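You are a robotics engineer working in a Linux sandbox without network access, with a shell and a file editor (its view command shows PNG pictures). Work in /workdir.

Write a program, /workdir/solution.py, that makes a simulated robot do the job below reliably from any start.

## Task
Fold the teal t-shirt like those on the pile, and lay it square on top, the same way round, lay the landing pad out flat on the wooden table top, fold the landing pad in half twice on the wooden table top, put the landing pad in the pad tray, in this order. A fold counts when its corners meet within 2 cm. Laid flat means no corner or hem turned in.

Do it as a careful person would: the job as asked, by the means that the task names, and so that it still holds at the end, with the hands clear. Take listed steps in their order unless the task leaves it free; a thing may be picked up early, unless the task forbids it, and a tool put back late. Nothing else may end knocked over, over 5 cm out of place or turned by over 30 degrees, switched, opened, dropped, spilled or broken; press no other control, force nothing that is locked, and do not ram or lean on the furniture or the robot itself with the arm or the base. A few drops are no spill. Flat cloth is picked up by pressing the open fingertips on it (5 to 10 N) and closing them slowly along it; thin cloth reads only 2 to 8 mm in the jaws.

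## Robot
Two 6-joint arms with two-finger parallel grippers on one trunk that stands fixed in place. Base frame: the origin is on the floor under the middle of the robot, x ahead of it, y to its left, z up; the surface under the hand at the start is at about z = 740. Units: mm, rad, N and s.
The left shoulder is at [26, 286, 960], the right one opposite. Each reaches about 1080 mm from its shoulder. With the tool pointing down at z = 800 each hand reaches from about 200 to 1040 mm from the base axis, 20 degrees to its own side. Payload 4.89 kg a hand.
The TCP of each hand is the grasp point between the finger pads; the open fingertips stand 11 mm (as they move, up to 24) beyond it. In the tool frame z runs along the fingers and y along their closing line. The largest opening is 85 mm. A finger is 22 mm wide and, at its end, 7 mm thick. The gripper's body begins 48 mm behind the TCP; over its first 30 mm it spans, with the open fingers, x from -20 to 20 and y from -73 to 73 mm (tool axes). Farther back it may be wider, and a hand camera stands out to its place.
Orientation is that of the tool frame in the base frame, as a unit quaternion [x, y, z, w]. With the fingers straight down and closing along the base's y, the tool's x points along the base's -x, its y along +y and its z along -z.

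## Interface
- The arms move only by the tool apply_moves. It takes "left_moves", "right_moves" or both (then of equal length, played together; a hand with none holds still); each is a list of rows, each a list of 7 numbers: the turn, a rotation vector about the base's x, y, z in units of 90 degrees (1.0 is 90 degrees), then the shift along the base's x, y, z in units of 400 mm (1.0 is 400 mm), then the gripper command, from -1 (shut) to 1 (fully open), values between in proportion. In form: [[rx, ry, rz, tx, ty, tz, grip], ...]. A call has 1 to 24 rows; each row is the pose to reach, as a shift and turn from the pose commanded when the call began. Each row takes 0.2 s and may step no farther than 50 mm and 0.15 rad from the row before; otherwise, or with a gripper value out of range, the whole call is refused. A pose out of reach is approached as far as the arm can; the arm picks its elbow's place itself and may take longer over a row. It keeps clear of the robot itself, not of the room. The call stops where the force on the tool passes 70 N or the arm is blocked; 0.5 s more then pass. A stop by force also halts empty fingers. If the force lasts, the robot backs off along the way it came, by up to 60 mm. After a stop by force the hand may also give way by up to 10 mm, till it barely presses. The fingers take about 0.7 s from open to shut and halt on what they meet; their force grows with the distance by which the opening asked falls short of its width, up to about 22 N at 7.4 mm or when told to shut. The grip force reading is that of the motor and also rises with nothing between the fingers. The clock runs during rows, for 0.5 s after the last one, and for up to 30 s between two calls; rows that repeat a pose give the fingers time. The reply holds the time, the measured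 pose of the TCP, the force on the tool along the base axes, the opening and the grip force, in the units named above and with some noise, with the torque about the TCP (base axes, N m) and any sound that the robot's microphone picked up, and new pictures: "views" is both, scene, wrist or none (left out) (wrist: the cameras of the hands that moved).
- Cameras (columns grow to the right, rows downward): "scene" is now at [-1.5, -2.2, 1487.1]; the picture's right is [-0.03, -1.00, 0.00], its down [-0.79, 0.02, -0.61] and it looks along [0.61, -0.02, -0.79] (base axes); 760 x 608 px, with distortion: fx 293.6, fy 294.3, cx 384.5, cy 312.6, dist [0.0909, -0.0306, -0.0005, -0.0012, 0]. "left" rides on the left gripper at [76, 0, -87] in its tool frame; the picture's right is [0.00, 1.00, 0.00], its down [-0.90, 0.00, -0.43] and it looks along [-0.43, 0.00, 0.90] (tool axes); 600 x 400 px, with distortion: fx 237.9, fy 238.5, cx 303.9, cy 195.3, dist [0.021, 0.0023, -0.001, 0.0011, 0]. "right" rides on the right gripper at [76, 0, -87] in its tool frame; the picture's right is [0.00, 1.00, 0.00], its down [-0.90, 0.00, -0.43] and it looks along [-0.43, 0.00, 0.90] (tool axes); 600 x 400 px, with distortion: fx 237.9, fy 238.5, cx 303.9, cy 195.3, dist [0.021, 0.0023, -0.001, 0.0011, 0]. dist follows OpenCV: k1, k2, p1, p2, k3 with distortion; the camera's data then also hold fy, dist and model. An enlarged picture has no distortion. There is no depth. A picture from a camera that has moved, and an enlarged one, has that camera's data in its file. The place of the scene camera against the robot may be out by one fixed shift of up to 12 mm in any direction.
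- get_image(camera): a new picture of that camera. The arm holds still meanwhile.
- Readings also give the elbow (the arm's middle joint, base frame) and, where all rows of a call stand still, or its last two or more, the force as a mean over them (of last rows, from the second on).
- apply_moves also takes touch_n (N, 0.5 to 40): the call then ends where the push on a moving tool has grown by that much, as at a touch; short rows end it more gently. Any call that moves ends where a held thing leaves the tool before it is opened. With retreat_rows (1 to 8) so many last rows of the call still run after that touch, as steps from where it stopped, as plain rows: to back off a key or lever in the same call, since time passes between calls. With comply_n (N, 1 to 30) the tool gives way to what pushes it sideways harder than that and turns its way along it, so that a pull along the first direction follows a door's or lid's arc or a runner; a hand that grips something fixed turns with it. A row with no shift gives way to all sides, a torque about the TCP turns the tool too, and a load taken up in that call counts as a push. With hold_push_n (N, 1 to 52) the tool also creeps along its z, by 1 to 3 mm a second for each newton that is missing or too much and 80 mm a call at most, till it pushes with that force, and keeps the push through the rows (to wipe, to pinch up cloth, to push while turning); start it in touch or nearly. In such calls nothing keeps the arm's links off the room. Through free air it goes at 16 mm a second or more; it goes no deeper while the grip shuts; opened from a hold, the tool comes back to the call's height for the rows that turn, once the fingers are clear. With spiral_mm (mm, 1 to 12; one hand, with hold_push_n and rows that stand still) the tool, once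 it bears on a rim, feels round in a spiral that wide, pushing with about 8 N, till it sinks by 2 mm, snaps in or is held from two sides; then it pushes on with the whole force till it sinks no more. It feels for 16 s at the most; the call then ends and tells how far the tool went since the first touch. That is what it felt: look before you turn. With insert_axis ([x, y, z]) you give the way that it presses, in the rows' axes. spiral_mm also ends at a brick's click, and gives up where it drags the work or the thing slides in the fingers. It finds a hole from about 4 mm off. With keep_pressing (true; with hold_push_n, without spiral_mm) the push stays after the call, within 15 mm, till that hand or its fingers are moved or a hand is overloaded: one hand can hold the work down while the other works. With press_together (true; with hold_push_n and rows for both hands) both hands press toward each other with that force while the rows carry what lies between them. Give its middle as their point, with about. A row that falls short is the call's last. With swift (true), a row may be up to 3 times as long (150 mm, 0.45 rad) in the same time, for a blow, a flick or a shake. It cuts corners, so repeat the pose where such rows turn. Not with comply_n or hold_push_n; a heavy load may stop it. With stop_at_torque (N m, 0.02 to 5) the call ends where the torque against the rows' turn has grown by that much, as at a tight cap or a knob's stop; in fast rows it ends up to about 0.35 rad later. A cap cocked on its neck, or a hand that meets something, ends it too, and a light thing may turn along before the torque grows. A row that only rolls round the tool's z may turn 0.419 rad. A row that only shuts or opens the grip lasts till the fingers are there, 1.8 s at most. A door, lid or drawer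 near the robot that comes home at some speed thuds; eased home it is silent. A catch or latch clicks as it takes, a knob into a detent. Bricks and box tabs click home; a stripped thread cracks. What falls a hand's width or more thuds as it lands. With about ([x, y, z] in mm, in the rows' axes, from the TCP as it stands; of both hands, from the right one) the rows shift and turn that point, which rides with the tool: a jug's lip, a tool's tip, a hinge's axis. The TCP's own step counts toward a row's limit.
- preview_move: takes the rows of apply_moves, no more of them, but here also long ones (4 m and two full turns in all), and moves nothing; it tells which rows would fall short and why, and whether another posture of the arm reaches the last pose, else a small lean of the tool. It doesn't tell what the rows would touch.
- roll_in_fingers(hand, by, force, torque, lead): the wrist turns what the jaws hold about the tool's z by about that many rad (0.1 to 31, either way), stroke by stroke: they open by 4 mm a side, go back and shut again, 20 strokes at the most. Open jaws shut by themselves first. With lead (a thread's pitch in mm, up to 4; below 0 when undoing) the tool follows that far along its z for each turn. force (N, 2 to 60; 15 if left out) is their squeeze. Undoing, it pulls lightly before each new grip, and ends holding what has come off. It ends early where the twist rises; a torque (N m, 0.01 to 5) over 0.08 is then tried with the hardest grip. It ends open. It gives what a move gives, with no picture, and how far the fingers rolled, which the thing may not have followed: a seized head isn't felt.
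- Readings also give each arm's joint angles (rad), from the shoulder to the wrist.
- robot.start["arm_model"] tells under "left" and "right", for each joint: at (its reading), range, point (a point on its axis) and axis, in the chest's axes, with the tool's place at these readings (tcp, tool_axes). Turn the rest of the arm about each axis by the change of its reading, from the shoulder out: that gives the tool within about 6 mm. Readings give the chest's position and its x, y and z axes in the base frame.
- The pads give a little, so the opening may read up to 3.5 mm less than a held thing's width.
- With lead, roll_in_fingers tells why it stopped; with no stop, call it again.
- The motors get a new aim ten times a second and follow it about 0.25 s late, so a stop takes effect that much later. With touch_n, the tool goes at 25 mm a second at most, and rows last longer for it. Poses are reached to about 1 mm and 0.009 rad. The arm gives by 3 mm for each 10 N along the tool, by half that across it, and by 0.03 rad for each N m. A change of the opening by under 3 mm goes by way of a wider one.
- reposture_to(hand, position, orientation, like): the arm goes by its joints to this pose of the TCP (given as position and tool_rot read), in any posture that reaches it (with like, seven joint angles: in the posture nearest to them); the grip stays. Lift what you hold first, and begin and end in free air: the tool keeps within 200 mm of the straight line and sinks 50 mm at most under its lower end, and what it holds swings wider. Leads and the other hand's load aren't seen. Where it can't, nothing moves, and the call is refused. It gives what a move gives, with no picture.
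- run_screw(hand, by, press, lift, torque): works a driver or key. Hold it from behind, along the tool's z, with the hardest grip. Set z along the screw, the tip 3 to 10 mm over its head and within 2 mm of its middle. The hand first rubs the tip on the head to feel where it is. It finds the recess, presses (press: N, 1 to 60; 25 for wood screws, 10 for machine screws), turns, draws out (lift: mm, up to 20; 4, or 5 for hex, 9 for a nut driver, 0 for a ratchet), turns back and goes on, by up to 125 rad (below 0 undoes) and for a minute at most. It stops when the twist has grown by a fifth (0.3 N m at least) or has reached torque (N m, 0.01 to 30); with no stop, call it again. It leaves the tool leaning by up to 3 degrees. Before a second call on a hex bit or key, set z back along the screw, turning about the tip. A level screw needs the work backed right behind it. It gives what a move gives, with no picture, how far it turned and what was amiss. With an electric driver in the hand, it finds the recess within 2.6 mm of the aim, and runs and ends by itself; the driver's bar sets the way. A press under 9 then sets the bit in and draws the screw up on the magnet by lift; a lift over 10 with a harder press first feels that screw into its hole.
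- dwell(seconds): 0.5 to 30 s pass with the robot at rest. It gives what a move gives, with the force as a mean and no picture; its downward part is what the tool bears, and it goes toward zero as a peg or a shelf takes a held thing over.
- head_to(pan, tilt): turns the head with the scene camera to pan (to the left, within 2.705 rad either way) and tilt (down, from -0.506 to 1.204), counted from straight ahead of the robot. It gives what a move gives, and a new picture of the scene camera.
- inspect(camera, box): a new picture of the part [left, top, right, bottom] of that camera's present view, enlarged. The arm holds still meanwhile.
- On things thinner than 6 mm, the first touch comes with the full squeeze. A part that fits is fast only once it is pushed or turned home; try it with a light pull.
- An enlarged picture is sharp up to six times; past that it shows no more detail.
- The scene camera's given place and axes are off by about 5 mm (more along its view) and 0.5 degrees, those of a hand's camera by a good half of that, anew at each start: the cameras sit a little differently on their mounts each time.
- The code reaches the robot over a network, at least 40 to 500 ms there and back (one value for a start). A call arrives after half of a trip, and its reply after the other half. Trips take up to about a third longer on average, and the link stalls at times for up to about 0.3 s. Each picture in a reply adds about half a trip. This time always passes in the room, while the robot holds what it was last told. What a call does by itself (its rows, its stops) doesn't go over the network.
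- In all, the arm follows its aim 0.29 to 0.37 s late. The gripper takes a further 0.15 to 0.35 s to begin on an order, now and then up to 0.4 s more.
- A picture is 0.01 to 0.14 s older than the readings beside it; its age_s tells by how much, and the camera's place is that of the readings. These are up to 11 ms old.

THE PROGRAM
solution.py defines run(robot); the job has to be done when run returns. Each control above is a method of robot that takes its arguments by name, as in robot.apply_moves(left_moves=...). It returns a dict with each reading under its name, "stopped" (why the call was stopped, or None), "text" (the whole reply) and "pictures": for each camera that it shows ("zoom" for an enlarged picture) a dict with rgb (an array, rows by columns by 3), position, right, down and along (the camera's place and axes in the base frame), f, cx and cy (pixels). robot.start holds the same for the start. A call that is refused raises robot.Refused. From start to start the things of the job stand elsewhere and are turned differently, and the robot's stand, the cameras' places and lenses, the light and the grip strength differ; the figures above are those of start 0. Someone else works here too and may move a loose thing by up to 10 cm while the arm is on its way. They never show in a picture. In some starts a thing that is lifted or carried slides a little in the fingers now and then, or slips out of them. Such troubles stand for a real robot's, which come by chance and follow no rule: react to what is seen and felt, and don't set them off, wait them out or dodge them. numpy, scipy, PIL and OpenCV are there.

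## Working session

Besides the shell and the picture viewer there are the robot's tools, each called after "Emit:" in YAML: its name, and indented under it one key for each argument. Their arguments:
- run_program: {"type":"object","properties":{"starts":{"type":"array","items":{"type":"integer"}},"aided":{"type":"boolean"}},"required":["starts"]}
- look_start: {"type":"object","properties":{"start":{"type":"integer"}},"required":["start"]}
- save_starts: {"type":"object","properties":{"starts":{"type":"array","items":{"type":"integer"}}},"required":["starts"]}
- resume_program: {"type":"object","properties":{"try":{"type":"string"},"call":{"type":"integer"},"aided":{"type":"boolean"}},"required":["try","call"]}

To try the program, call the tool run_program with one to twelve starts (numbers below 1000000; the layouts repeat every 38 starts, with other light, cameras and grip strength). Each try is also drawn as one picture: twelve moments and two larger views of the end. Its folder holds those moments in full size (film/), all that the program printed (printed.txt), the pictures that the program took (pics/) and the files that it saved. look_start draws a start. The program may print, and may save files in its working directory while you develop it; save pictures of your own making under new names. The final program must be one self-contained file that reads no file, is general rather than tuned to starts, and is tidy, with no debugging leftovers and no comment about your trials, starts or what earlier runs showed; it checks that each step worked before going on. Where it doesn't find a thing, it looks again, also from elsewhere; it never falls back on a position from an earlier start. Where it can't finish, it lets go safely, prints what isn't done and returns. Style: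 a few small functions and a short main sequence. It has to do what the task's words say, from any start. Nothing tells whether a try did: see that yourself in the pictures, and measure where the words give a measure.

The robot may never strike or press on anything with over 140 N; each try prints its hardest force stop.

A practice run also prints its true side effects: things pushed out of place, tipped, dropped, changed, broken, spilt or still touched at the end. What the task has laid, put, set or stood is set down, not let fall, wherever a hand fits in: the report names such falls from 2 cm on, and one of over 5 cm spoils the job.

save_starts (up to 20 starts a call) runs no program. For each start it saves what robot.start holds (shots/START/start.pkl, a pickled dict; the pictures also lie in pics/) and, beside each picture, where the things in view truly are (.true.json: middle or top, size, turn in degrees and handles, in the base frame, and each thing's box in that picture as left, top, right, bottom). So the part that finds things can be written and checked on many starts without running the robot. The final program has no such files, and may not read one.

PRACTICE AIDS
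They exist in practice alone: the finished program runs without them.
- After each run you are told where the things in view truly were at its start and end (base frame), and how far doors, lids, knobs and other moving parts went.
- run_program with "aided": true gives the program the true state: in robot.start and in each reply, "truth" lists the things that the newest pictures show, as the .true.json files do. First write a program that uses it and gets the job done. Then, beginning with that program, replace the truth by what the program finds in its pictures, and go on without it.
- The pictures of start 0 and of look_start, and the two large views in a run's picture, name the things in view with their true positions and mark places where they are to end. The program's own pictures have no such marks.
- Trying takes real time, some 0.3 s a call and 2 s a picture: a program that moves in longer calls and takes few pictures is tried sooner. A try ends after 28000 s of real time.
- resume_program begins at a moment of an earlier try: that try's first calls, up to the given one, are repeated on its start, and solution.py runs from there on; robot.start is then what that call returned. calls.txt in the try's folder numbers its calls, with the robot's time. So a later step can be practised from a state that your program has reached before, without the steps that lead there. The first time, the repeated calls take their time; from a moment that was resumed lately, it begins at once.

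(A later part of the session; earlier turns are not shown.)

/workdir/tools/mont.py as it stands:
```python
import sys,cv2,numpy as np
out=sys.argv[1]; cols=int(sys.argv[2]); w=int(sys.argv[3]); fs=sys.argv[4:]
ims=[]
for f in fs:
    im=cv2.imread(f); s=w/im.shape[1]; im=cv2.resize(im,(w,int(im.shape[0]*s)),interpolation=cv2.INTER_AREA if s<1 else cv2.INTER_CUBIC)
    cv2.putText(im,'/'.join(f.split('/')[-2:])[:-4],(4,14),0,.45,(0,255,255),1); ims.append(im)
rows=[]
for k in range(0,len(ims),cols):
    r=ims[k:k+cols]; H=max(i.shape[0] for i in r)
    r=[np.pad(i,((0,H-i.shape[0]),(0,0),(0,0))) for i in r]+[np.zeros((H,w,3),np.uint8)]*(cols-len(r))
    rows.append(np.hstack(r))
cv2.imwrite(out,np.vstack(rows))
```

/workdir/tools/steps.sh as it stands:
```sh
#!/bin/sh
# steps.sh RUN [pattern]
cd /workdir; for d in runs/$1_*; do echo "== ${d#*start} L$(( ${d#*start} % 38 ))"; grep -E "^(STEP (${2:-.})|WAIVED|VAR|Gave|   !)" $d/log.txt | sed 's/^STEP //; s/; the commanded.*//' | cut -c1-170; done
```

Emit:
run_program:
  starts: [38,39,40,41,45,47,52,60,65,69,70,75]
  aided: true

```text
start 38: the program ran to its end; ended at 280 s after 148 calls; force stops 0; side effects: none; picture: runs/015_start38/film.png
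truly, at the start (base frame, mm): teal t-shirt middle [606.0, -300.0, 742.0], its own corners (two of the hem, then the upper outer ends) [[375.0, -133.0, 742.0], [375.0, -466.0, 742.0], [721.0, -552.0, 743.0], [721.0, -47.0, 743.0]], the middle of its top edge [809.0, -300.0, 742.0], 100% lying open; landing pad middle [520.0, 118.0, 741.0], its own corners [[302.0, 285.0, 731.0], [355.0, -93.0, 741.0], [729.0, -44.0, 744.0], [675.0, 334.0, 741.0]], 100% lying open; wooden table top top [705.0, -300.0, 740.0], turned -90.0 degrees; pad tray top [910.0, 336.0, 744.0], turned -171.0 degrees; pad tray middle [910.0, 336.0, 757.0], turned -171.0 degrees; folded teal t-shirt middle [545.0, -704.0, 771.0], turned -89.0 degrees
truly, at the end (base frame, mm): teal t-shirt middle [540.0, -706.0, 796.0], its own corners (two of the hem, then the upper outer ends) [[632.0, -634.0, 786.0], [620.0, -745.0, 793.0], [578.0, -683.0, 786.0], [610.0, -754.0, 806.0]], the middle of its top edge [647.0, -730.0, 783.0], 27% lying open; landing pad middle [922.0, 341.0, 755.0], its own corners [[869.0, 427.0, 745.0], [903.0, 444.0, 747.0], [781.0, 339.0, 783.0], [797.0, 276.0, 773.0]], 29% lying open; wooden table top top [705.0, -300.0, 740.0], turned -90.0 degrees; pad tray top [917.0, 337.0, 744.0], turned -172.0 degrees; folded teal t-shirt middle [545.0, -705.0, 771.0], turned -89.0 degrees; folded teal t-shirt middle [555.0, -700.0, 750.0], turned -91.0 degrees

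start 39: the program ran to its end; ended at 174 s after 92 calls; force stops 0; side effects: none; picture: runs/015_start39/film.png
truly, at the start (base frame, mm): teal t-shirt middle [456.0, -250.0, 742.0], its own corners (two of the hem, then the upper outer ends) [[225.0, -83.0, 742.0], [225.0, -416.0, 742.0], [571.0, -502.0, 743.0], [571.0, 3.0, 743.0]], the middle of its top edge [659.0, -250.0, 742.0], 100% lying open; landing pad middle [353.0, 119.0, 755.0], its own corners [[246.0, 233.0, 754.0], [243.0, 23.0, 741.0], [459.0, 27.0, 741.0], [457.0, 218.0, 741.0]], 35% lying open; wooden table top top [555.0, -250.0, 740.0], turned -90.0 degrees; pad tray top [665.0, 365.0, 744.0], turned -89.0 degrees; pad tray middle [665.0, 365.0, 757.0], turned -89.0 degrees
truly, at the end (base frame, mm): teal t-shirt middle [571.0, -148.0, 758.0], its own corners (two of the hem, then the upper outer ends) [[626.0, -93.0, 771.0], [649.0, -108.0, 754.0], [625.0, -144.0, 768.0], [622.0, -98.0, 746.0]], the middle of its top edge [688.0, -151.0, 742.0], 22% lying open; landing pad middle [353.0, 119.0, 755.0], its own corners [[246.0, 233.0, 754.0], [243.0, 23.0, 741.0], [459.0, 27.0, 741.0], [457.0, 218.0, 741.0]], 35% lying open; wooden table top top [555.0, -250.0, 740.0], turned -90.0 degrees; pad tray top [665.0, 365.0, 744.0], turned -89.0 degrees; pad tray middle [665.0, 365.0, 757.0], turned -89.0 degrees

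start 40: the program ran to its end; ended at 271 s after 149 calls; force stops 1, the hardest at 70 N; side effects: none; picture: runs/015_start40/film.png
truly, at the start (base frame, mm): teal t-shirt middle [506.0, -150.0, 742.0], its own corners (two of the hem, then the upper outer ends) [[275.0, 17.0, 742.0], [275.0, -317.0, 742.0], [621.0, -402.0, 743.0], [621.0, 102.0, 743.0]], the middle of its top edge [709.0, -150.0, 742.0], 100% lying open; landing pad middle [399.0, 246.0, 740.0], its own corners [[210.0, 445.0, 731.0], [207.0, 63.0, 728.0], [581.0, 54.0, 747.0], [586.0, 435.0, 741.0]], 100% lying open; wooden table top top [605.0, -150.0, 740.0], turned -90.0 degrees; pad tray top [803.0, 288.0, 744.0], turned -163.0 degrees; pad tray middle [803.0, 288.0, 757.0], turned -163.0 degrees
truly, at the end (base frame, mm): teal t-shirt middle [440.0, -553.0, 796.0], its own corners (two of the hem, then the upper outer ends) [[539.0, -509.0, 783.0], [532.0, -582.0, 787.0], [499.0, -523.0, 788.0], [479.0, -619.0, 820.0]], the middle of its top edge [550.0, -553.0, 783.0], 27% lying open; landing pad middle [545.0, -29.0, 742.0], its own corners [[605.0, 179.0, 741.0], [359.0, -103.0, 743.0], [362.0, -119.0, 741.0], [597.0, 166.0, 741.0]], 53% lying open; wooden table top top [605.0, -150.0, 740.0], turned -90.0 degrees; pad tray top [803.0, 288.0, 744.0], turned -163.0 degrees; pad tray middle [803.0, 288.0, 757.0], turned -163.0 degrees

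start 41: the program ran to its end; ended at 327 s after 179 calls; force stops 0; side effects: none; picture: runs/015_start41/film.png
truly, at the start (base frame, mm): teal t-shirt middle [606.0, -150.0, 742.0], its own corners (two of the hem, then the upper outer ends) [[375.0, 17.0, 742.0], [375.0, -316.0, 742.0], [721.0, -402.0, 743.0], [721.0, 103.0, 743.0]], the middle of its top edge [809.0, -150.0, 742.0], 100% lying open; landing pad middle [483.0, 261.0, 739.0], its own corners [[312.0, 435.0, 686.0], [313.0, 56.0, 731.0], [686.0, 92.0, 748.0], [644.0, 472.0, 741.0]], 100% lying open; wooden table top top [705.0, -150.0, 740.0], turned -90.0 degrees; pad tray top [868.0, 253.0, 744.0], turned 1.0 degrees; folded teal t-shirt middle [545.0, -554.0, 771.0], turned -89.0 degrees; folded teal t-shirt middle [555.0, -550.0, 750.0], turned -91.0 degrees
truly, at the end (base frame, mm): teal t-shirt middle [540.0, -551.0, 797.0], its own corners (two of the hem, then the upper outer ends) [[611.0, -518.0, 794.0], [606.0, -596.0, 787.0], [590.0, -524.0, 793.0], [610.0, -600.0, 802.0]], the middle of its top edge [647.0, -561.0, 783.0], 27% lying open; landing pad middle [892.0, 256.0, 757.0], its own corners [[807.0, 313.0, 745.0], [842.0, 368.0, 745.0], [813.0, 347.0, 745.0], [809.0, 343.0, 745.0]], 22% lying open; wooden table top top [705.0, -150.0, 740.0], turned -90.0 degrees; pad tray top [868.0, 253.0, 744.0], turned 1.0 degrees; folded teal t-shirt middle [545.0, -554.0, 771.0], turned -89.0 degrees; folded teal t-shirt middle [555.0, -550.0, 750.0], turned -91.0 degrees

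start 45: the program ran to its end; ended at 228 s after 122 calls; force stops 0; side effects: none; picture: runs/015_start45/film.png
truly, at the start (base frame, mm): teal t-shirt middle [556.0, -200.0, 742.0], its own corners (two of the hem, then the upper outer ends) [[325.0, -33.0, 742.0], [325.0, -366.0, 742.0], [671.0, -452.0, 743.0], [671.0, 52.0, 743.0]], the middle of its top edge [759.0, -200.0, 742.0], 100% lying open; landing pad middle [432.0, 218.0, 739.0], its own corners [[259.0, 431.0, 727.0], [267.0, 52.0, 686.0], [598.0, 13.0, 749.0], [631.0, 393.0, 741.0]], 99% lying open; wooden table top top [655.0, -200.0, 740.0], turned -90.0 degrees; pad tray top [787.0, 396.0, 744.0], turned 6.0 degrees; pad tray middle [787.0, 396.0, 757.0], turned 6.0 degrees
truly, at the end (base frame, mm): teal t-shirt middle [492.0, -586.0, 795.0], its own corners (two of the hem, then the upper outer ends) [[578.0, -530.0, 787.0], [532.0, -612.0, 783.0], [547.0, -584.0, 795.0], [591.0, -557.0, 788.0]], the middle of its top edge [590.0, -613.0, 784.0], 29% lying open; landing pad middle [554.0, -38.0, 744.0], its own corners [[602.0, 169.0, 742.0], [391.0, -145.0, 743.0], [396.0, -157.0, 741.0], [590.0, 156.0, 741.0]], 50% lying open; wooden table top top [655.0, -200.0, 740.0], turned -90.0 degrees; pad tray top [787.0, 396.0, 744.0], turned 6.0 degrees

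start 47: the program ran to its end; ended at 206 s after 118 calls; force stops 0; side effects: none; picture: runs/015_start47/film.png
truly, at the start (base frame, mm): teal t-shirt middle [556.0, -200.0, 742.0], its own corners (two of the hem, then the upper outer ends) [[325.0, -33.0, 742.0], [325.0, -366.0, 742.0], [671.0, -452.0, 743.0], [671.0, 53.0, 743.0]], the middle of its top edge [759.0, -200.0, 742.0], 100% lying open; landing pad middle [457.0, 218.0, 740.0], its own corners [[319.0, 458.0, 741.0], [259.0, 90.0, 690.0], [587.0, -12.0, 747.0], [684.0, 356.0, 741.0]], 100% lying open; wooden table top top [655.0, -200.0, 740.0], turned -90.0 degrees; pad tray top [830.0, 377.0, 744.0], turned 174.0 degrees; folded teal t-shirt middle [495.0, -604.0, 771.0], turned -89.0 degrees; pad tray middle [830.0, 377.0, 757.0], turned 174.0 degrees; folded teal t-shirt middle [505.0, -600.0, 750.0], turned -91.0 degrees
truly, at the end (base frame, mm): teal t-shirt middle [487.0, -602.0, 796.0], its own corners (two of the hem, then the upper outer ends) [[592.0, -564.0, 783.0], [579.0, -635.0, 790.0], [547.0, -580.0, 789.0], [528.0, -639.0, 795.0]], the middle of its top edge [596.0, -597.0, 783.0], 26% lying open; landing pad middle [555.0, -11.0, 743.0], its own corners [[717.0, 69.0, 741.0], [377.0, 171.0, 741.0], [379.0, -204.0, 741.0], [750.0, -158.0, 741.0]], 90% lying open; wooden table top top [655.0, -200.0, 740.0], turned -90.0 degrees; pad tray top [830.0, 377.0, 744.0], turned 174.0 degrees; pad tray middle [830.0, 377.0, 757.0], turned 174.0 degrees

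start 52: the program ran to its end; ended at 292 s after 136 calls; force stops 0; side effects: none; picture: runs/015_start52/film.png
truly, at the start (base frame, mm): teal t-shirt middle [556.0, -100.0, 742.0], its own corners (two of the hem, then the upper outer ends) [[325.0, 67.0, 742.0], [325.0, -266.0, 742.0], [671.0, -352.0, 743.0], [671.0, 152.0, 743.0]], the middle of its top edge [759.0, -100.0, 742.0], 100% lying open; landing pad middle [453.0, 269.0, 755.0], its own corners [[346.0, 383.0, 754.0], [343.0, 173.0, 741.0], [559.0, 177.0, 741.0], [557.0, 368.0, 741.0]], 35% lying open; wooden table top top [655.0, -100.0, 740.0], turned -90.0 degrees; pad tray top [738.0, 490.0, 744.0], turned -5.0 degrees; pad tray middle [738.0, 490.0, 757.0], turned -5.0 degrees; folded teal t-shirt middle [495.0, -505.0, 771.0], turned -89.0 degrees
truly, at the end (base frame, mm): teal t-shirt middle [483.0, -492.0, 795.0], its own corners (two of the hem, then the upper outer ends) [[580.0, -394.0, 770.0], [563.0, -532.0, 786.0], [521.0, -492.0, 790.0], [518.0, -567.0, 806.0]], the middle of its top edge [590.0, -521.0, 783.0], 28% lying open; landing pad middle [556.0, -51.0, 742.0], its own corners [[375.0, 145.0, 741.0], [372.0, -217.0, 742.0], [720.0, -255.0, 741.0], [739.0, 113.0, 757.0]], 95% lying open; wooden table top top [655.0, -100.0, 740.0], turned -90.0 degrees; pad tray top [738.0, 490.0, 744.0], turned -5.0 degrees; folded teal t-shirt middle [495.0, -505.0, 771.0], turned -89.0 degrees; folded teal t-shirt middle [505.0, -501.0, 750.0], turned -91.0 degrees; pad tray middle [738.0, 490.0, 757.0], turned -5.0 degrees

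start 60: the program ran to its end; ended at 337 s after 181 calls; force stops 0; side effects: none; picture: runs/015_start60/film.png
truly, at the start (base frame, mm): teal t-shirt middle [656.0, -250.0, 742.0], its own corners (two of the hem, then the upper outer ends) [[425.0, -83.0, 742.0], [425.0, -416.0, 742.0], [771.0, -502.0, 743.0], [771.0, 2.0, 743.0]], the middle of its top edge [859.0, -250.0, 742.0], 100% lying open; landing pad middle [545.0, 165.0, 739.0], its own corners [[396.0, 399.0, 741.0], [366.0, 26.0, 683.0], [683.0, -59.0, 753.0], [765.0, 313.0, 741.0]], 100% lying open; wooden table top top [755.0, -250.0, 740.0], turned -90.0 degrees; pad tray top [905.0, 350.0, 744.0], turned 34.0 degrees
truly, at the end (base frame, mm): teal t-shirt middle [585.0, -654.0, 792.0], its own corners (two of the hem, then the upper outer ends) [[672.0, -534.0, 748.0], [649.0, -740.0, 785.0], [623.0, -681.0, 786.0], [684.0, -581.0, 786.0]], the middle of its top edge [689.0, -688.0, 783.0], 32% lying open; landing pad middle [920.0, 359.0, 752.0], its own corners [[795.0, 382.0, 745.0], [813.0, 395.0, 750.0], [807.0, 377.0, 748.0], [797.0, 372.0, 747.0]], 25% lying open; wooden table top top [755.0, -250.0, 740.0], turned -90.0 degrees; pad tray top [905.0, 350.0, 744.0], turned 34.0 degrees; folded teal t-shirt middle [595.0, -655.0, 771.0], turned -89.0 degrees; folded teal t-shirt middle [605.0, -651.0, 750.0], turned -91.0 degrees

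start 65: the program ran to its end; ended at 233 s after 136 calls; force stops 0; side effects: none; picture: runs/015_start65/film.png
truly, at the start (base frame, mm): teal t-shirt middle [556.0, -150.0, 742.0], its own corners (two of the hem, then the upper outer ends) [[325.0, 17.0, 742.0], [325.0, -316.0, 742.0], [671.0, -402.0, 743.0], [671.0, 102.0, 743.0]], the middle of its top edge [759.0, -150.0, 742.0], 100% lying open; landing pad middle [453.0, 219.0, 755.0], its own corners [[346.0, 333.0, 754.0], [343.0, 123.0, 741.0], [559.0, 127.0, 741.0], [557.0, 318.0, 741.0]], 35% lying open; wooden table top top [655.0, -150.0, 740.0], turned -90.0 degrees; pad tray top [645.0, 509.0, 744.0], turned 3.0 degrees; pad tray middle [645.0, 509.0, 757.0], turned 3.0 degrees
truly, at the end (base frame, mm): teal t-shirt middle [490.0, -549.0, 796.0], its own corners (two of the hem, then the upper outer ends) [[592.0, -492.0, 787.0], [581.0, -584.0, 793.0], [530.0, -525.0, 786.0], [529.0, -611.0, 802.0]], the middle of its top edge [597.0, -556.0, 783.0], 26% lying open; landing pad middle [562.0, -29.0, 742.0], its own corners [[363.0, 153.0, 742.0], [373.0, -211.0, 742.0], [744.0, -210.0, 741.0], [669.0, 114.0, 743.0]], 94% lying open; wooden table top top [655.0, -150.0, 740.0], turned -90.0 degrees; pad tray top [645.0, 509.0, 744.0], turned 3.0 degrees; folded teal t-shirt middle [495.0, -555.0, 771.0], turned -89.0 degrees; pad tray middle [645.0, 509.0, 757.0], turned 3.0 degrees; folded teal t-shirt middle [505.0, -551.0, 750.0], turned -91.0 degrees

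start 69: the program ran to its end; ended at 271 s after 125 calls; force stops 0; side effects: none; picture: runs/015_start69/film.png
truly, at the start (base frame, mm): teal t-shirt middle [556.0, -200.0, 742.0], its own corners (two of the hem, then the upper outer ends) [[325.0, -33.0, 742.0], [325.0, -366.0, 742.0], [671.0, -452.0, 743.0], [671.0, 52.0, 743.0]], the middle of its top edge [759.0, -200.0, 742.0], 100% lying open; landing pad middle [427.0, 232.0, 737.0], its own corners [[300.0, 479.0, 741.0], [268.0, 117.0, 649.0], [541.0, -6.0, 741.0], [658.0, 357.0, 748.0]], 97% lying open; wooden table top top [655.0, -200.0, 740.0], turned -90.0 degrees; pad tray top [832.0, 359.0, 744.0], turned 137.0 degrees; pad tray middle [832.0, 359.0, 757.0], turned 137.0 degrees; folded teal t-shirt middle [495.0, -605.0, 771.0], turned -89.0 degrees; folded teal t-shirt middle [505.0, -601.0, 750.0], turned -91.0 degrees
truly, at the end (base frame, mm): teal t-shirt middle [487.0, -598.0, 797.0], its own corners (two of the hem, then the upper outer ends) [[584.0, -531.0, 783.0], [565.0, -609.0, 795.0], [525.0, -603.0, 795.0], [533.0, -667.0, 808.0]], the middle of its top edge [594.0, -602.0, 783.0], 26% lying open; landing pad middle [558.0, -17.0, 743.0], its own corners [[386.0, 160.0, 741.0], [379.0, -201.0, 741.0], [749.0, -175.0, 742.0], [684.0, 117.0, 741.0]], 85% lying open; wooden table top top [655.0, -200.0, 740.0], turned -90.0 degrees; pad tray top [823.0, 339.0, 744.0], turned 144.0 degrees; pad tray middle [823.0, 339.0, 757.0], turned 144.0 degrees

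start 70: the program ran to its end; ended at 97 s after 54 calls; force stops 0; side effects: none; picture: runs/015_start70/film.png
truly, at the start (base frame, mm): teal t-shirt middle [656.0, -150.0, 742.0], its own corners (two of the hem, then the upper outer ends) [[425.0, 17.0, 742.0], [425.0, -316.0, 742.0], [771.0, -402.0, 743.0], [771.0, 102.0, 743.0]], the middle of its top edge [859.0, -150.0, 742.0], 100% lying open; landing pad middle [553.0, 219.0, 755.0], its own corners [[446.0, 333.0, 754.0], [443.0, 123.0, 741.0], [659.0, 127.0, 741.0], [657.0, 318.0, 741.0]], 35% lying open; wooden table top top [755.0, -150.0, 740.0], turned -90.0 degrees; pad tray top [838.0, 427.0, 744.0], turned 2.0 degrees; pad tray middle [838.0, 427.0, 757.0], turned 2.0 degrees
truly, at the end (base frame, mm): teal t-shirt middle [578.0, -213.0, 754.0], its own corners (two of the hem, then the upper outer ends) [[670.0, -186.0, 747.0], [665.0, -261.0, 747.0], [639.0, -220.0, 750.0], [641.0, -268.0, 765.0]], the middle of its top edge [694.0, -198.0, 744.0], 28% lying open; landing pad middle [553.0, 219.0, 755.0], its own corners [[446.0, 333.0, 754.0], [443.0, 123.0, 741.0], [659.0, 127.0, 741.0], [657.0, 318.0, 741.0]], 35% lying open; wooden table top top [755.0, -150.0, 740.0], turned -90.0 degrees; pad tray top [838.0, 427.0, 744.0], turned 2.0 degrees; folded teal t-shirt middle [595.0, -555.0, 771.0], turned -89.0 degrees; folded teal t-shirt middle [605.0, -551.0, 750.0], turned -91.0 degrees

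start 75: the program ran to its end; ended at 265 s after 129 calls; force stops 0; side effects: none; picture: runs/015_start75/film.png
truly, at the start (base frame, mm): teal t-shirt middle [656.0, -300.0, 742.0], its own corners (two of the hem, then the upper outer ends) [[425.0, -133.0, 742.0], [425.0, -466.0, 742.0], [771.0, -552.0, 743.0], [771.0, -47.0, 743.0]], the middle of its top edge [859.0, -300.0, 742.0], 100% lying open; landing pad middle [568.0, 107.0, 741.0], its own corners [[369.0, 299.0, 741.0], [380.0, -83.0, 741.0], [758.0, -77.0, 749.0], [747.0, 304.0, 741.0]], 100% lying open; wooden table top top [755.0, -300.0, 740.0], turned -90.0 degrees; pad tray top [934.0, 226.0, 744.0], turned -175.0 degrees; pad tray middle [934.0, 226.0, 757.0], turned -175.0 degrees; folded teal t-shirt middle [595.0, -704.0, 771.0], turned -89.0 degrees; folded teal t-shirt middle [605.0, -700.0, 750.0], turned -91.0 degrees
truly, at the end (base frame, mm): teal t-shirt middle [590.0, -709.0, 796.0], its own corners (two of the hem, then the upper outer ends) [[668.0, -677.0, 790.0], [677.0, -739.0, 790.0], [635.0, -664.0, 791.0], [634.0, -750.0, 802.0]], the middle of its top edge [694.0, -731.0, 783.0], 27% lying open; landing pad middle [631.0, -146.0, 742.0], its own corners [[445.0, 51.0, 741.0], [463.0, -326.0, 742.0], [806.0, -334.0, 741.0], [810.0, 19.0, 741.0]], 96% lying open; wooden table top top [755.0, -300.0, 740.0], turned -90.0 degrees; pad tray top [934.0, 226.0, 744.0], turned -175.0 degrees; folded teal t-shirt middle [595.0, -704.0, 771.0], turned -89.0 degrees; folded teal t-shirt middle [605.0, -700.0, 750.0], turned -91.0 degrees
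```

```bash
cd /workdir; tools/steps.sh 015 'fold_sides|fold_across|stack' | grep -v "WAIVED the corners"; python3 tools/mont.py my/m.png 6 300 $(for k in 38 39 40 41 45 47 52 60 65 69 70 75; do ls runs/015_start$k/*fold_across.png | tail -1; done) $(for k in 38 39 40 41 45 47 52 60 65 69 70 75; do ls runs/015_start$k/*_survey.png runs/015_start$k/*stack.png 2>/dev/null| tail -1; done)
```

```text
== 38 L0
VAR 79 240 1 REL 0
fold_sides t=61 [633,-337] -0.70 size [426,172] corners [[-202,15],[-206,-7],[120,66],[129,-53]] neck [217,-2] top 25 open 0.49 ok
fold_across t=100 [620,-338] -0.01 size [230,201] corners [[90,53],[73,-44],[49,16],[69,-47]] neck [111,-20] top 36 open 0.29 ok
stack t=130 [544,-702] 0.02 size [199,190] corners [[89,66],[75,-45],[34,18],[65,-54]] neck [102,-30] top 85 open 0.27 pile [1,-3] ok
WAIVED the pad is not inside the tray
== 39 L1
VAR 79 205 1 REL 1
fold_sides t=70 [473,-249] -0.68 size [428,167] corners [[-213,14],[-207,-12],[125,71],[127,-55]] neck [216,1] top 28 open 0.49 ok
fold_across t=112 [590,-250] 0.05 size [221,189] corners [[87,47],[66,-30],[55,-6],[47,-62]] neck [104,1] top 37 open 0.27 ok
stack t=134 [590,-248] 0.04 size [203,169] corners [[79,15],[73,68],[42,31],[44,56]] neck [105,80] top 129 open 0.14 pile [-211,-399] FAIL something has been moved
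   ! call 72 stopped in row 5 (right hand): the force on the tool changed by as much as was asked
stack t=166 [589,-206] 0.12 size [198,130] corners [[48,69],[72,89],[37,66],[46,104]] neck [105,43] top 120 open 0.21 pile [-248,-421] FAIL something has been moved
   ! call 90 stopped in row 5 (right hand): the force on the tool changed by as much as was asked
Gave up, as something has been moved. Not done: lay it on the pile, lay out and fold the landing pad, put it in the tray.
== 40 L2
VAR 79 205 0 REL 2
fold_sides t=58 [496,-186] -0.71 size [429,169] corners [[-213,13],[-208,-12],[123,65],[121,-56]] neck [216,5] top 26 open 0.50 ok
fold_across t=88 [514,-122] -0.06 size [221,189] corners [[100,37],[91,-37],[61,31],[37,-64]] neck [111,11] top 36 open 0.27 ok
stack t=118 [442,-551] 0.00 size [206,190] corners [[97,41],[90,-32],[57,28],[37,-68]] neck [108,-3] top 88 open 0.27 pile [3,-4] ok
   ! call 99 stopped in row 7 (right hand): the force on the tool passed its limit at 70 N (the readings are from after the stop)
Gave up, as something has been moved. Not done: lay out and fold the landing pad, put it in the tray.
== 41 L3
VAR 79 240 0 REL 3
fold_sides t=57 [630,-188] -0.69 size [426,167] corners [[-210,33],[-206,-3],[120,62],[123,-47]] neck [215,4] top 26 open 0.48 ok
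fold_across t=91 [591,-218] 0.03 size [238,187] corners [[68,35],[61,-40],[52,23],[65,-46]] neck [111,0] top 41 open 0.27 ok
stack t=118 [543,-547] -0.03 size [210,189] corners [[67,31],[64,-47],[46,24],[68,-51]] neck [104,-11] top 88 open 0.27 pile [2,-7] ok
WAIVED the pad is not inside the tray
== 45 L7
VAR 72 205 1 REL 0
fold_sides t=59 [571,-235] -0.70 size [427,164] corners [[-205,0],[-209,-7],[120,80],[135,-24]] neck [216,1] top 30 open 0.47 ok
fold_across t=97 [598,-255] 0.11 size [220,217] corners [[91,22],[68,-74],[63,16],[95,-4]] neck [104,-12] top 44 open 0.29 ok
stack t=126 [496,-589] 0.06 size [206,213] corners [[85,54],[35,-25],[51,2],[97,27]] neck [92,-29] top 99 open 0.29 pile [-2,-16] ok
Gave up, as a pinch missed the pad. Not done: lay out and fold the landing pad, put it in the tray.
== 47 L9
VAR 72 205 0 REL 1
fold_sides t=58 [567,-231] -0.68 size [431,158] corners [[-213,4],[-208,-1],[122,68],[125,-20]] neck [213,5] top 31 open 0.46 ok
fold_across t=92 [600,-261] 0.00 size [229,192] corners [[97,35],[82,-42],[55,23],[35,-25]] neck [105,13] top 43 open 0.26 ok
stack t=120 [495,-596] 0.01 size [204,192] corners [[97,31],[83,-40],[52,15],[32,-43]] neck [101,-2] top 85 open 0.26 pile [-1,-9] ok
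   ! call 84 stopped in row 1 (left hand): the force on the tool changed by as much as was asked
Gave up, as a pinch missed the pad. Not done: lay out and fold the landing pad, put it in the tray.
== 52 L14
VAR 79 240 1 REL 2
fold_sides t=72 [574,-133] -0.67 size [427,169] corners [[-213,21],[-206,0],[124,71],[124,-46]] neck [214,-1] top 27 open 0.48 ok
fold_across t=116 [536,-105] 0.05 size [232,183] corners [[94,47],[75,-38],[39,7],[28,-55]] neck [104,-2] top 42 open 0.27 ok
stack t=154 [486,-491] -0.01 size [201,206] corners [[93,98],[77,-40],[35,0],[32,-75]] neck [104,-29] top 90 open 0.28 pile [9,-13] ok
   ! call 96 stopped in row 3 (left hand): the held thing left the tool
Gave up, as the pad does not lie flat. Not done: lay out and fold the landing pad, put it in the tray.
== 60 L22
VAR 79 205 1 REL 3
fold_sides t=58 [676,-282] -0.69 size [431,175] corners [[-211,14],[-209,-13],[126,66],[126,-44]] neck [214,0] top 28 open 0.50 ok
WAIVED the shirt is not folded across
fold_across t=95 [599,-292] 0.13 size [230,246] corners [[105,86],[58,-82],[41,-32],[105,36]] neck [103,-37] top 39 open 0.32 ok
WAIVED the shirt is not square on the pile
stack t=124 [579,-654] -0.00 size [211,239] corners [[93,120],[70,-86],[44,-27],[105,73]] neck [110,-34] top 85 open 0.32 pile [16,-1] ok
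== 65 L27
VAR 79 205 0 REL 0
fold_sides t=55 [579,-188] -0.69 size [430,170] corners [[-210,16],[-211,-4],[125,72],[128,-39]] neck [215,1] top 27 open 0.49 ok
fold_across t=86 [572,-179] 0.04 size [230,191] corners [[96,40],[78,-44],[44,13],[33,-59]] neck [105,-4] top 39 open 0.27 ok
stack t=116 [496,-543] 0.00 size [201,184] corners [[96,50],[84,-42],[34,18],[32,-68]] neck [100,-14] top 85 open 0.26 pile [-2,-12] ok
Gave up, as the pad does not lie flat. Not done: lay out and fold the landing pad, put it in the tray.
== 69 L31
VAR 79 240 0 REL 1
fold_sides t=74 [572,-231] -0.67 size [427,165] corners [[-209,14],[-206,4],[127,69],[128,-50]] neck [213,1] top 29 open 0.48 ok
fold_across t=116 [595,-266] 0.01 size [220,184] corners [[92,43],[80,-16],[42,-7],[39,-63]] neck [109,7] top 38 open 0.26 ok
stack t=154 [488,-594] -0.00 size [197,182] corners [[96,63],[77,-15],[37,-9],[45,-73]] neck [106,-8] top 88 open 0.26 pile [7,-11] ok
Gave up, as a pinch missed the pad. Not done: lay out and fold the landing pad, put it in the tray.
== 70 L32
VAR 72 205 1 REL 2
fold_sides t=62 [672,-186] -0.71 size [431,165] corners [[-207,3],[-210,-8],[117,81],[130,-19]] neck [215,3] top 30 open 0.47 ok
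   ! call 53 right hand out of reach, approached as far as the arm can: row 1 (row 1: the arm would meet the robot's body; short by 26.0 mm and 0.0 rad)
fold_across t=95 [673,-186] -0.71 size [431,165] corners [[-2,-2],[42,-62],[-4,-48],[29,-83]] neck [24,5] top 38 open 0.28 FAIL an arm was held up
   ! call 54 right hand out of reach, approached as far as the arm can: row 1 (row 1: the arm would meet the robot's body; short by 30.0 mm and 0.0 rad)
fold_across t=97 [673,-186] -0.71 size [431,165] corners [[-2,-2],[42,-62],[-4,-48],[29,-83]] neck [24,5] top 38 open 0.28 FAIL an arm was held up
Gave up, as an arm was held up. Not done: fold the t-shirt, lay it on the pile, lay out and fold the landing pad, put it in the tray.
== 75 L37
VAR 72 205 0 REL 3
fold_sides t=70 [678,-339] -0.70 size [431,159] corners [[-205,5],[-209,-6],[123,80],[124,-21]] neck [218,-6] top 28 open 0.46 ok
fold_across t=105 [612,-344] 0.04 size [220,198] corners [[75,24],[84,-37],[45,40],[39,-42]] neck [107,-19] top 40 open 0.27 ok
stack t=141 [597,-706] 0.01 size [208,191] corners [[72,28],[80,-34],[39,42],[37,-44]] neck [97,-26] top 84 open 0.27 pile [-2,2] ok
Gave up, as the pad does not lie flat. Not done: lay out and fold the landing pad, put it in the tray.
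```

View /workdir/my/m.png

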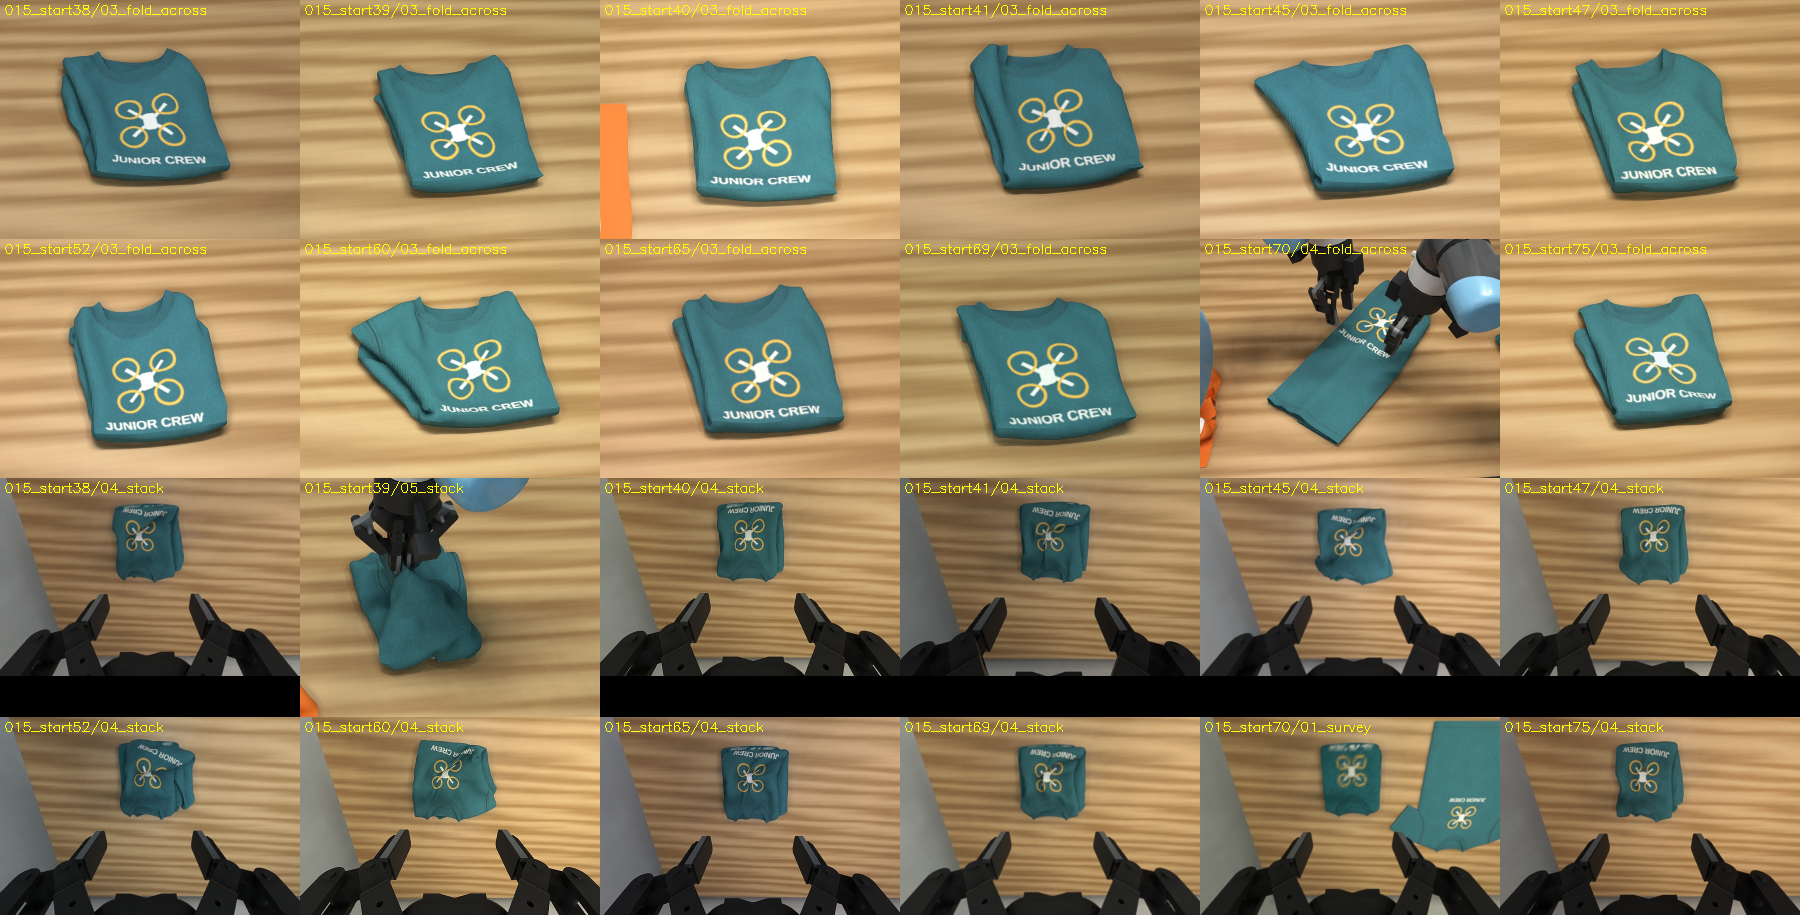

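```bash
cd /workdir && tools/steps.sh 015 'lay_flat|fold_once|fold_again|put_in' | grep -v -E "WAIVED|Gave"; python3 tools/mont.py my/m.png 8 235 $(for k in 38 45 65 47 69 40 52 41 60 75; do ls runs/015_start$k/*lay_flat.png; done)
```

```text
== 38 L0
VAR 79 240 1 REL 0
lay_flat t=170 [567,-25] -0.03 size [383,382] sides [371,382,373,379] top 7 open 1.00 ok
fold_once t=208 [578,-30] -0.71 size [196,389] pairs [-2,22] [-6,9] max 22 top 17 open 0.54 ok
fold_again t=249 [562,227] 0.30 size [241,233] corners [[-2,62],[25,92],[-60,-54],[38,-100]] max 193 top 46 open 0.31 ok
put_in_tray t=279 [918,345] 0.16 size [304,271] corners [[40,50],[76,61],[-61,-23],[-55,-88]] max 200 top 50 open 0.29 ok
== 39 L1
VAR 79 205 1 REL 1
   ! call 72 stopped in row 5 (right hand): the force on the tool changed by as much as was asked
   ! call 90 stopped in row 5 (right hand): the force on the tool changed by as much as was asked
== 40 L2
VAR 79 205 0 REL 2
lay_flat t=156 [571,-116] -0.02 size [379,383] sides [371,383,351,379] top 19 open 0.98 FAIL the pad does not lie flat
   ! call 99 stopped in row 7 (right hand): the force on the tool passed its limit at 70 N (the readings are from after the stop)
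lay_flat t=191 [559,-130] 0.03 size [381,372] sides [360,306,365,380] top 22 open 0.97 FAIL the pad does not lie flat
lay_flat t=227 [573,-113] -0.01 size [382,376] sides [367,376,362,365] top 15 open 0.99 ok
fold_once t=262 [546,-30] -0.72 size [195,386] pairs [-3,15] [-13,10] max 16 top 19 open 0.53 ok
fold_again t=270 [809,290] 0.31 size [286,267] corners [[163,104],[-157,-91],[-159,-107],[152,94]] max 385 top 19 open 0.53 FAIL something has been moved
== 41 L3
VAR 79 240 0 REL 3
lay_flat t=158 [567,-111] -0.04 size [383,374] sides [369,382,363,356] top 18 open 0.99 FAIL the pad does not lie flat
lay_flat t=192 [559,-133] -0.02 size [382,372] sides [362,305,371,381] top 24 open 0.97 FAIL the pad does not lie flat
lay_flat t=228 [574,-115] -0.02 size [382,375] sides [368,377,368,346] top 19 open 0.99 ok
fold_once t=263 [548,-32] -0.73 size [196,386] pairs [0,17] [-9,11] max 17 top 17 open 0.53 ok
fold_again t=300 [560,245] 0.02 size [205,192] corners [[0,-12],[11,18],[-4,0],[-7,-6]] max 32 top 41 open 0.27 ok
put_in_tray t=327 [875,258] 0.02 size [289,269] corners [[-11,-30],[25,25],[-5,4],[-9,0]] max 65 top 50 open 0.22 ok
== 45 L7
VAR 72 205 1 REL 0
lay_flat t=166 [567,-32] -0.03 size [383,379] sides [377,381,372,372] top 7 open 1.00 ok
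fold_once t=203 [545,-26] -0.72 size [196,387] pairs [-3,17] [-11,11] max 18 top 18 open 0.54 ok
fold_again t=223 [791,399] 0.11 size [283,268] corners [[119,150],[-115,-139],[-112,-150],[107,138]] max 379 top 30 open 0.49 FAIL a pinch missed the pad
== 47 L9
VAR 72 205 0 REL 1
lay_flat t=138 [495,-596] 0.01 size [204,192] sides [338,363,346,383] top 15 open 0.99 FAIL a pinch missed the pad
   ! call 84 stopped in row 1 (left hand): the force on the tool changed by as much as was asked
lay_flat t=191 [550,-15] -0.00 size [377,371] sides [268,357,372,380] top 27 open 0.95 FAIL the pad does not lie flat
lay_flat t=202 [550,-15] -0.00 size [377,371] sides [195,352,375,376] top 33 open 0.86 FAIL a pinch missed the pad
== 52 L14
VAR 79 240 1 REL 2
   ! call 96 stopped in row 3 (left hand): the held thing left the tool
lay_flat t=212 [507,-30] 0.15 size [359,335] sides [271,280,340,289] top 47 open 0.73 FAIL the pad does not lie flat
lay_flat t=227 [507,-30] 0.15 size [359,335] sides [280,279,336,237] top 33 open 0.70 FAIL a pinch missed the pad
lay_flat t=291 [557,-54] -0.08 size [371,374] sides [365,362,350,368] top 20 open 0.95 FAIL the pad does not lie flat
== 60 L22
VAR 79 205 1 REL 3
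lay_flat t=162 [636,-54] -0.04 size [384,378] sides [340,382,373,364] top 18 open 1.00 FAIL the pad does not lie flat
lay_flat t=197 [623,-71] -0.00 size [383,371] sides [356,308,373,378] top 23 open 0.98 FAIL the pad does not lie flat
lay_flat t=233 [632,-56] -0.02 size [385,376] sides [365,377,371,351] top 16 open 1.00 ok
fold_once t=270 [606,-33] -0.72 size [195,385] pairs [-1,15] [-11,11] max 15 top 18 open 0.54 ok
fold_again t=305 [567,139] 0.64 size [208,194] corners [[6,0],[7,14],[-9,-3],[-5,-12]] max 29 top 40 open 0.27 ok
put_in_tray t=336 [913,350] 0.59 size [292,269] corners [[-6,5],[16,6],[1,-6],[-10,-5]] max 28 top 50 open 0.25 ok
== 65 L27
VAR 79 205 0 REL 0
lay_flat t=170 [515,-37] 0.14 size [345,332] sides [287,279,354,248] top 35 open 0.75 FAIL the pad does not lie flat
lay_flat t=181 [515,-37] 0.14 size [345,332] sides [287,288,355,199] top 34 open 0.70 FAIL a pinch missed the pad
lay_flat t=232 [563,-32] -0.04 size [382,366] sides [308,364,371,333] top 19 open 0.94 FAIL the pad does not lie flat
== 69 L31
VAR 79 240 0 REL 1
lay_flat t=202 [570,-39] -0.04 size [379,334] sides [322,344,373,328] top 36 open 0.88 FAIL the pad does not lie flat
lay_flat t=250 [558,-30] -0.00 size [378,335] sides [301,354,366,334] top 31 open 0.88 FAIL the pad does not lie flat
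lay_flat t=265 [558,-30] -0.00 size [378,335] sides [308,362,373,258] top 29 open 0.81 FAIL a pinch missed the pad
== 70 L32
VAR 72 205 1 REL 2
   ! call 53 right hand out of reach, approached as far as the arm can: row 1 (row 1: the arm would meet the robot's body; short by 26.0 mm and 0.0 rad)
   ! call 54 right hand out of reach, approached as far as the arm can: row 1 (row 1: the arm would meet the robot's body; short by 30.0 mm and 0.0 rad)
== 75 L37
VAR 72 205 0 REL 3
lay_flat t=183 [628,-144] -0.02 size [386,372] sides [373,383,368,346] top 19 open 0.98 FAIL the pad does not lie flat
lay_flat t=224 [655,-190] 0.31 size [381,373] sides [356,302,357,380] top 24 open 0.97 FAIL the pad does not lie flat
lay_flat t=264 [630,-142] -0.01 size [383,372] sides [366,377,343,353] top 25 open 0.96 FAIL the pad does not lie flat
```

View /workdir/my/m.png

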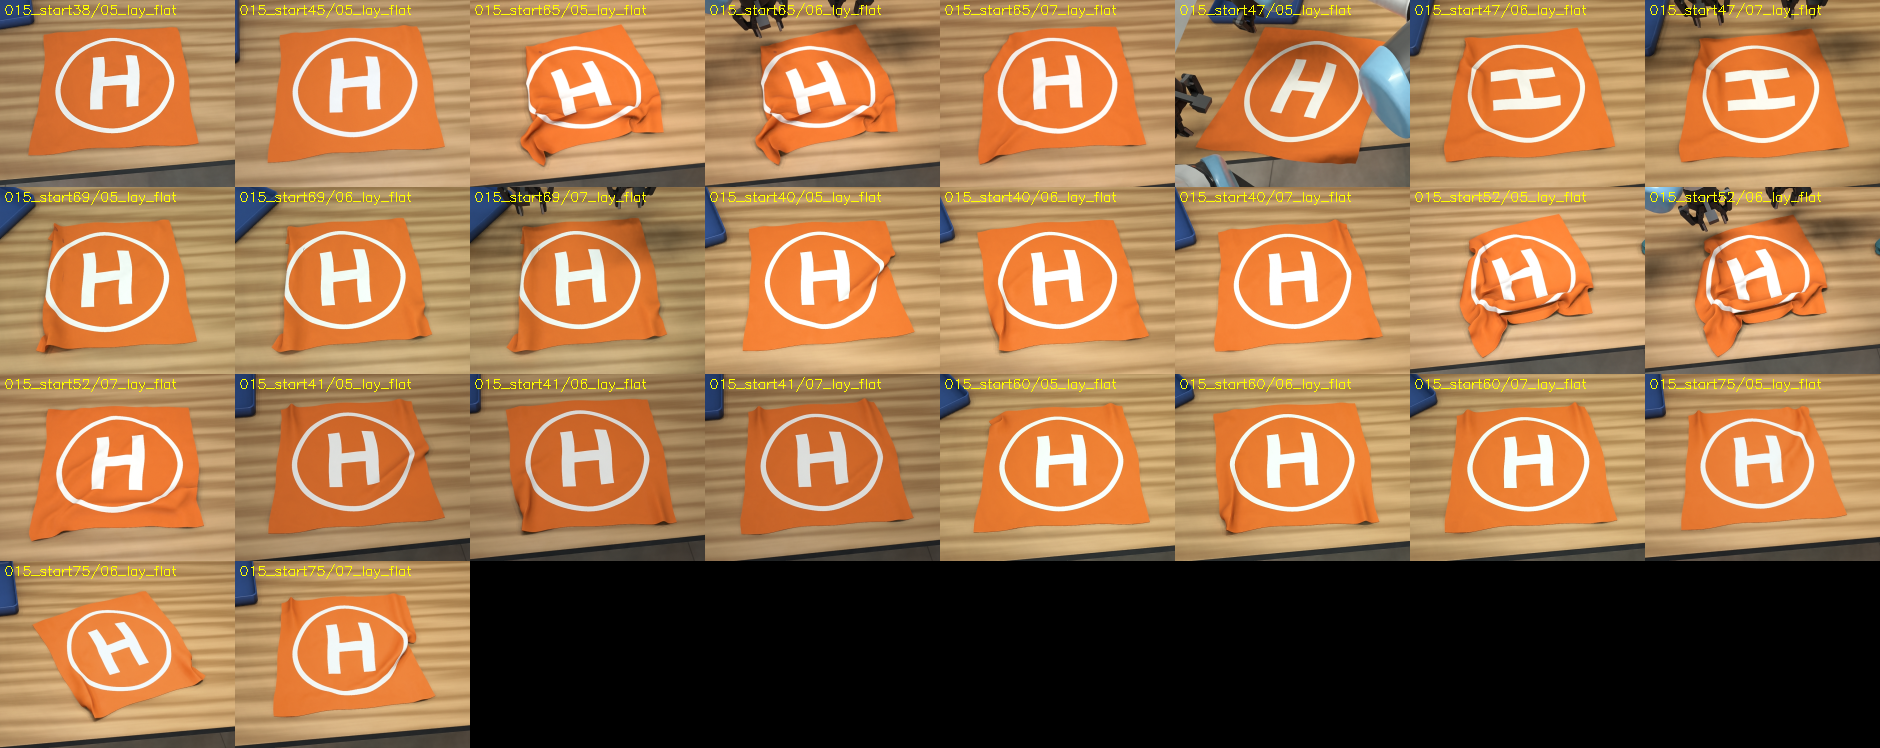

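```bash
cd /workdir && python3 tools/mont.py my/m.png 4 450 $(for k in 38 41 60; do ls runs/015_start$k/*fold_once.png runs/015_start$k/*fold_again.png runs/015_start$k/*tray.png; done) runs/015_start45/*fold_once.png runs/015_start45/*fold_again.png runs/015_start40/*fold_again.png; for k in 47 52 65 69 45; do echo == $k; grep -B7 "STEP.*pinch missed" runs/015_start$k/log.txt | grep -v STEP| cut -c1-150; done
```

```text
== 47
       #78 t=129 w=778 l [357,435,902] F[0,0,1] o46.1 g0 r [632,304,902] F[0,0,0] o46.0 g0
       #79 t=132 w=780 l [348,430,831] F[0,0,0] o48.1 g0 r [634,345,830] F[0,-1,0] o48.0 g0
       #81 t=134 w=783 l [348,428,763] F[0,0,0] o48.1 g0 r [637,345,766] F[-2,-1,9] o48.8 g2
   hold #82 t=136 w=788 l [367,422,767] F[-3,-1,0] o10.1 g2 r [617,350,767] F[-2,-3,10] o0.0 g21
    TRUE land [[[361,453,741],[257,98,694],[587,-14,741],[688,356,741]],None,757,1]
       #83 t=138 w=792 l [368,423,766] F[2,-1,3] o3.1 g5 r [616,350,767] F[-2,-1,8] o0.0 g21
    TRUE land [[[362,452,741],[259,104,693],[585,-12,741],[686,357,741]],None,755,0.99]
--
lay_flat: the pad does not lie flat
BEGIN lay_flat #108
       #111 t=196 w=901 l [722,103,831] F[0,0,0] o48.8 g0 r [726,-142,831] F[0,0,1] o48.5 g0
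       #113 t=198 w=905 l [722,101,765] F[-1,0,6] o49.1 g1 r [727,-142,764] F[-2,0,5] o48.8 g1
   hold #114 t=200 w=910 l [723,82,767] F[1,3,6] o2.1 g27 r [727,-122,765] F[2,-1,8] o0.0 g21
    TRUE land [[[711,60,741],[377,171,741],[380,-204,741],[749,-132,741]],None,773,0.87]
       #115 t=202 w=914 l [723,81,767] F[1,2,5] o2.1 g27 r [727,-122,766] F[1,0,3] o0.0 g21
== 52
lay_flat: the pad does not lie flat
BEGIN lay_flat #100
       #103 t=220 w=1026 l [625,77,831] F[1,1,0] o48.6 g0 r [684,-120,830] F[0,0,0] o47.7 g0
       #105 t=223 w=1029 l [624,77,766] F[-2,3,10] o49.7 g3 r [683,-122,766] F[-1,-1,8] o49.3 g2
   hold #106 t=225 w=1034 l [627,71,767] F[-1,2,7] o2.2 g25 r [681,-115,766] F[0,-2,6] o0.2 g19
    TRUE land [[[287,80,746],[372,-186,741],[701,-120,740],[567,78,743]],None,773,0.71]
       #107 t=227 w=1038 l [627,70,767] F[1,2,4] o2.4 g24 r [681,-114,766] F[1,-2,4] o0.2 g19
== 65
BEGIN lay_flat #101
       #104 t=176 w=866 l [640,87,831] F[0,0,-1] o47.9 g0 r [683,-122,832] F[0,0,0] o47.6 g0
       #106 t=177 w=869 l [641,85,767] F[-1,1,9] o48.8 g2 r [684,-123,766] F[-1,-1,7] o48.5 g1
    TRUE land [[[307,76,747],[360,-198,741],[712,-152,740],[590,67,741]],None,775,0.75]
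   hold #107 t=179 w=873 l [645,66,767] F[0,2,4] o2.4 g33 r [680,-104,766] F[0,-1,5] o0.0 g26
    TRUE land [[[305,85,748],[360,-198,741],[703,-107,741],[591,57,741]],None,774,0.7]
       #108 t=181 w=877 l [645,66,767] F[0,0,4] o2.4 g33 r [680,-104,766] F[-1,0,3] o0.0 g26
== 69
lay_flat: the pad does not lie flat
BEGIN lay_flat #115
       #118 t=258 w=1086 l [725,97,830] F[-1,0,0] o48.1 g0 r [722,-155,833] F[0,0,0] o48.1 g0
       #120 t=260 w=1089 l [727,98,764] F[-1,0,5] o48.5 g1 r [729,-153,763] F[-1,-1,6] o48.5 g1
   hold #121 t=263 w=1096 l [727,79,766] F[0,2,7] o0.2 g21 r [730,-134,766] F[-1,-1,7] o2.7 g29
    TRUE land [[[386,160,741],[380,-202,741],[749,-148,741],[689,103,741]],None,769,0.81]
       #122 t=265 w=1100 l [727,79,766] F[2,0,3] o0.2 g22 r [730,-134,766] F[0,0,7] o2.7 g29
== 45
BEGIN fold_again #111
       #114 t=211 w=907 l [472,40,863] F[0,0,0] o55.8 g0 r [606,-81,867] F[-1,0,0] o56.4 g0
       #115 t=212 w=907 l [473,37,833] F[0,-1,0] o55.8 g0 r [605,-78,832] F[0,0,0] o56.4 g0
       #117 t=215 w=912 l [472,38,764] F[0,-1,0] o55.8 g0 r [605,-75,762] F[0,-1,6] o56.4 g1
   hold #118 t=221 w=935 l [474,39,766] F[1,1,9] o0.0 g22 r [606,-76,767] F[-1,-1,8] o2.9 g6
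    TRUE land [[[599,167,742],[397,-145,743],[401,-156,741],[588,154,741]],None,770,0.49]
       #119 t=223 w=941 l [474,39,766] F[1,1,3] o0.0 g21 r [605,-76,767] F[1,-2,6] o1.5 g36
```

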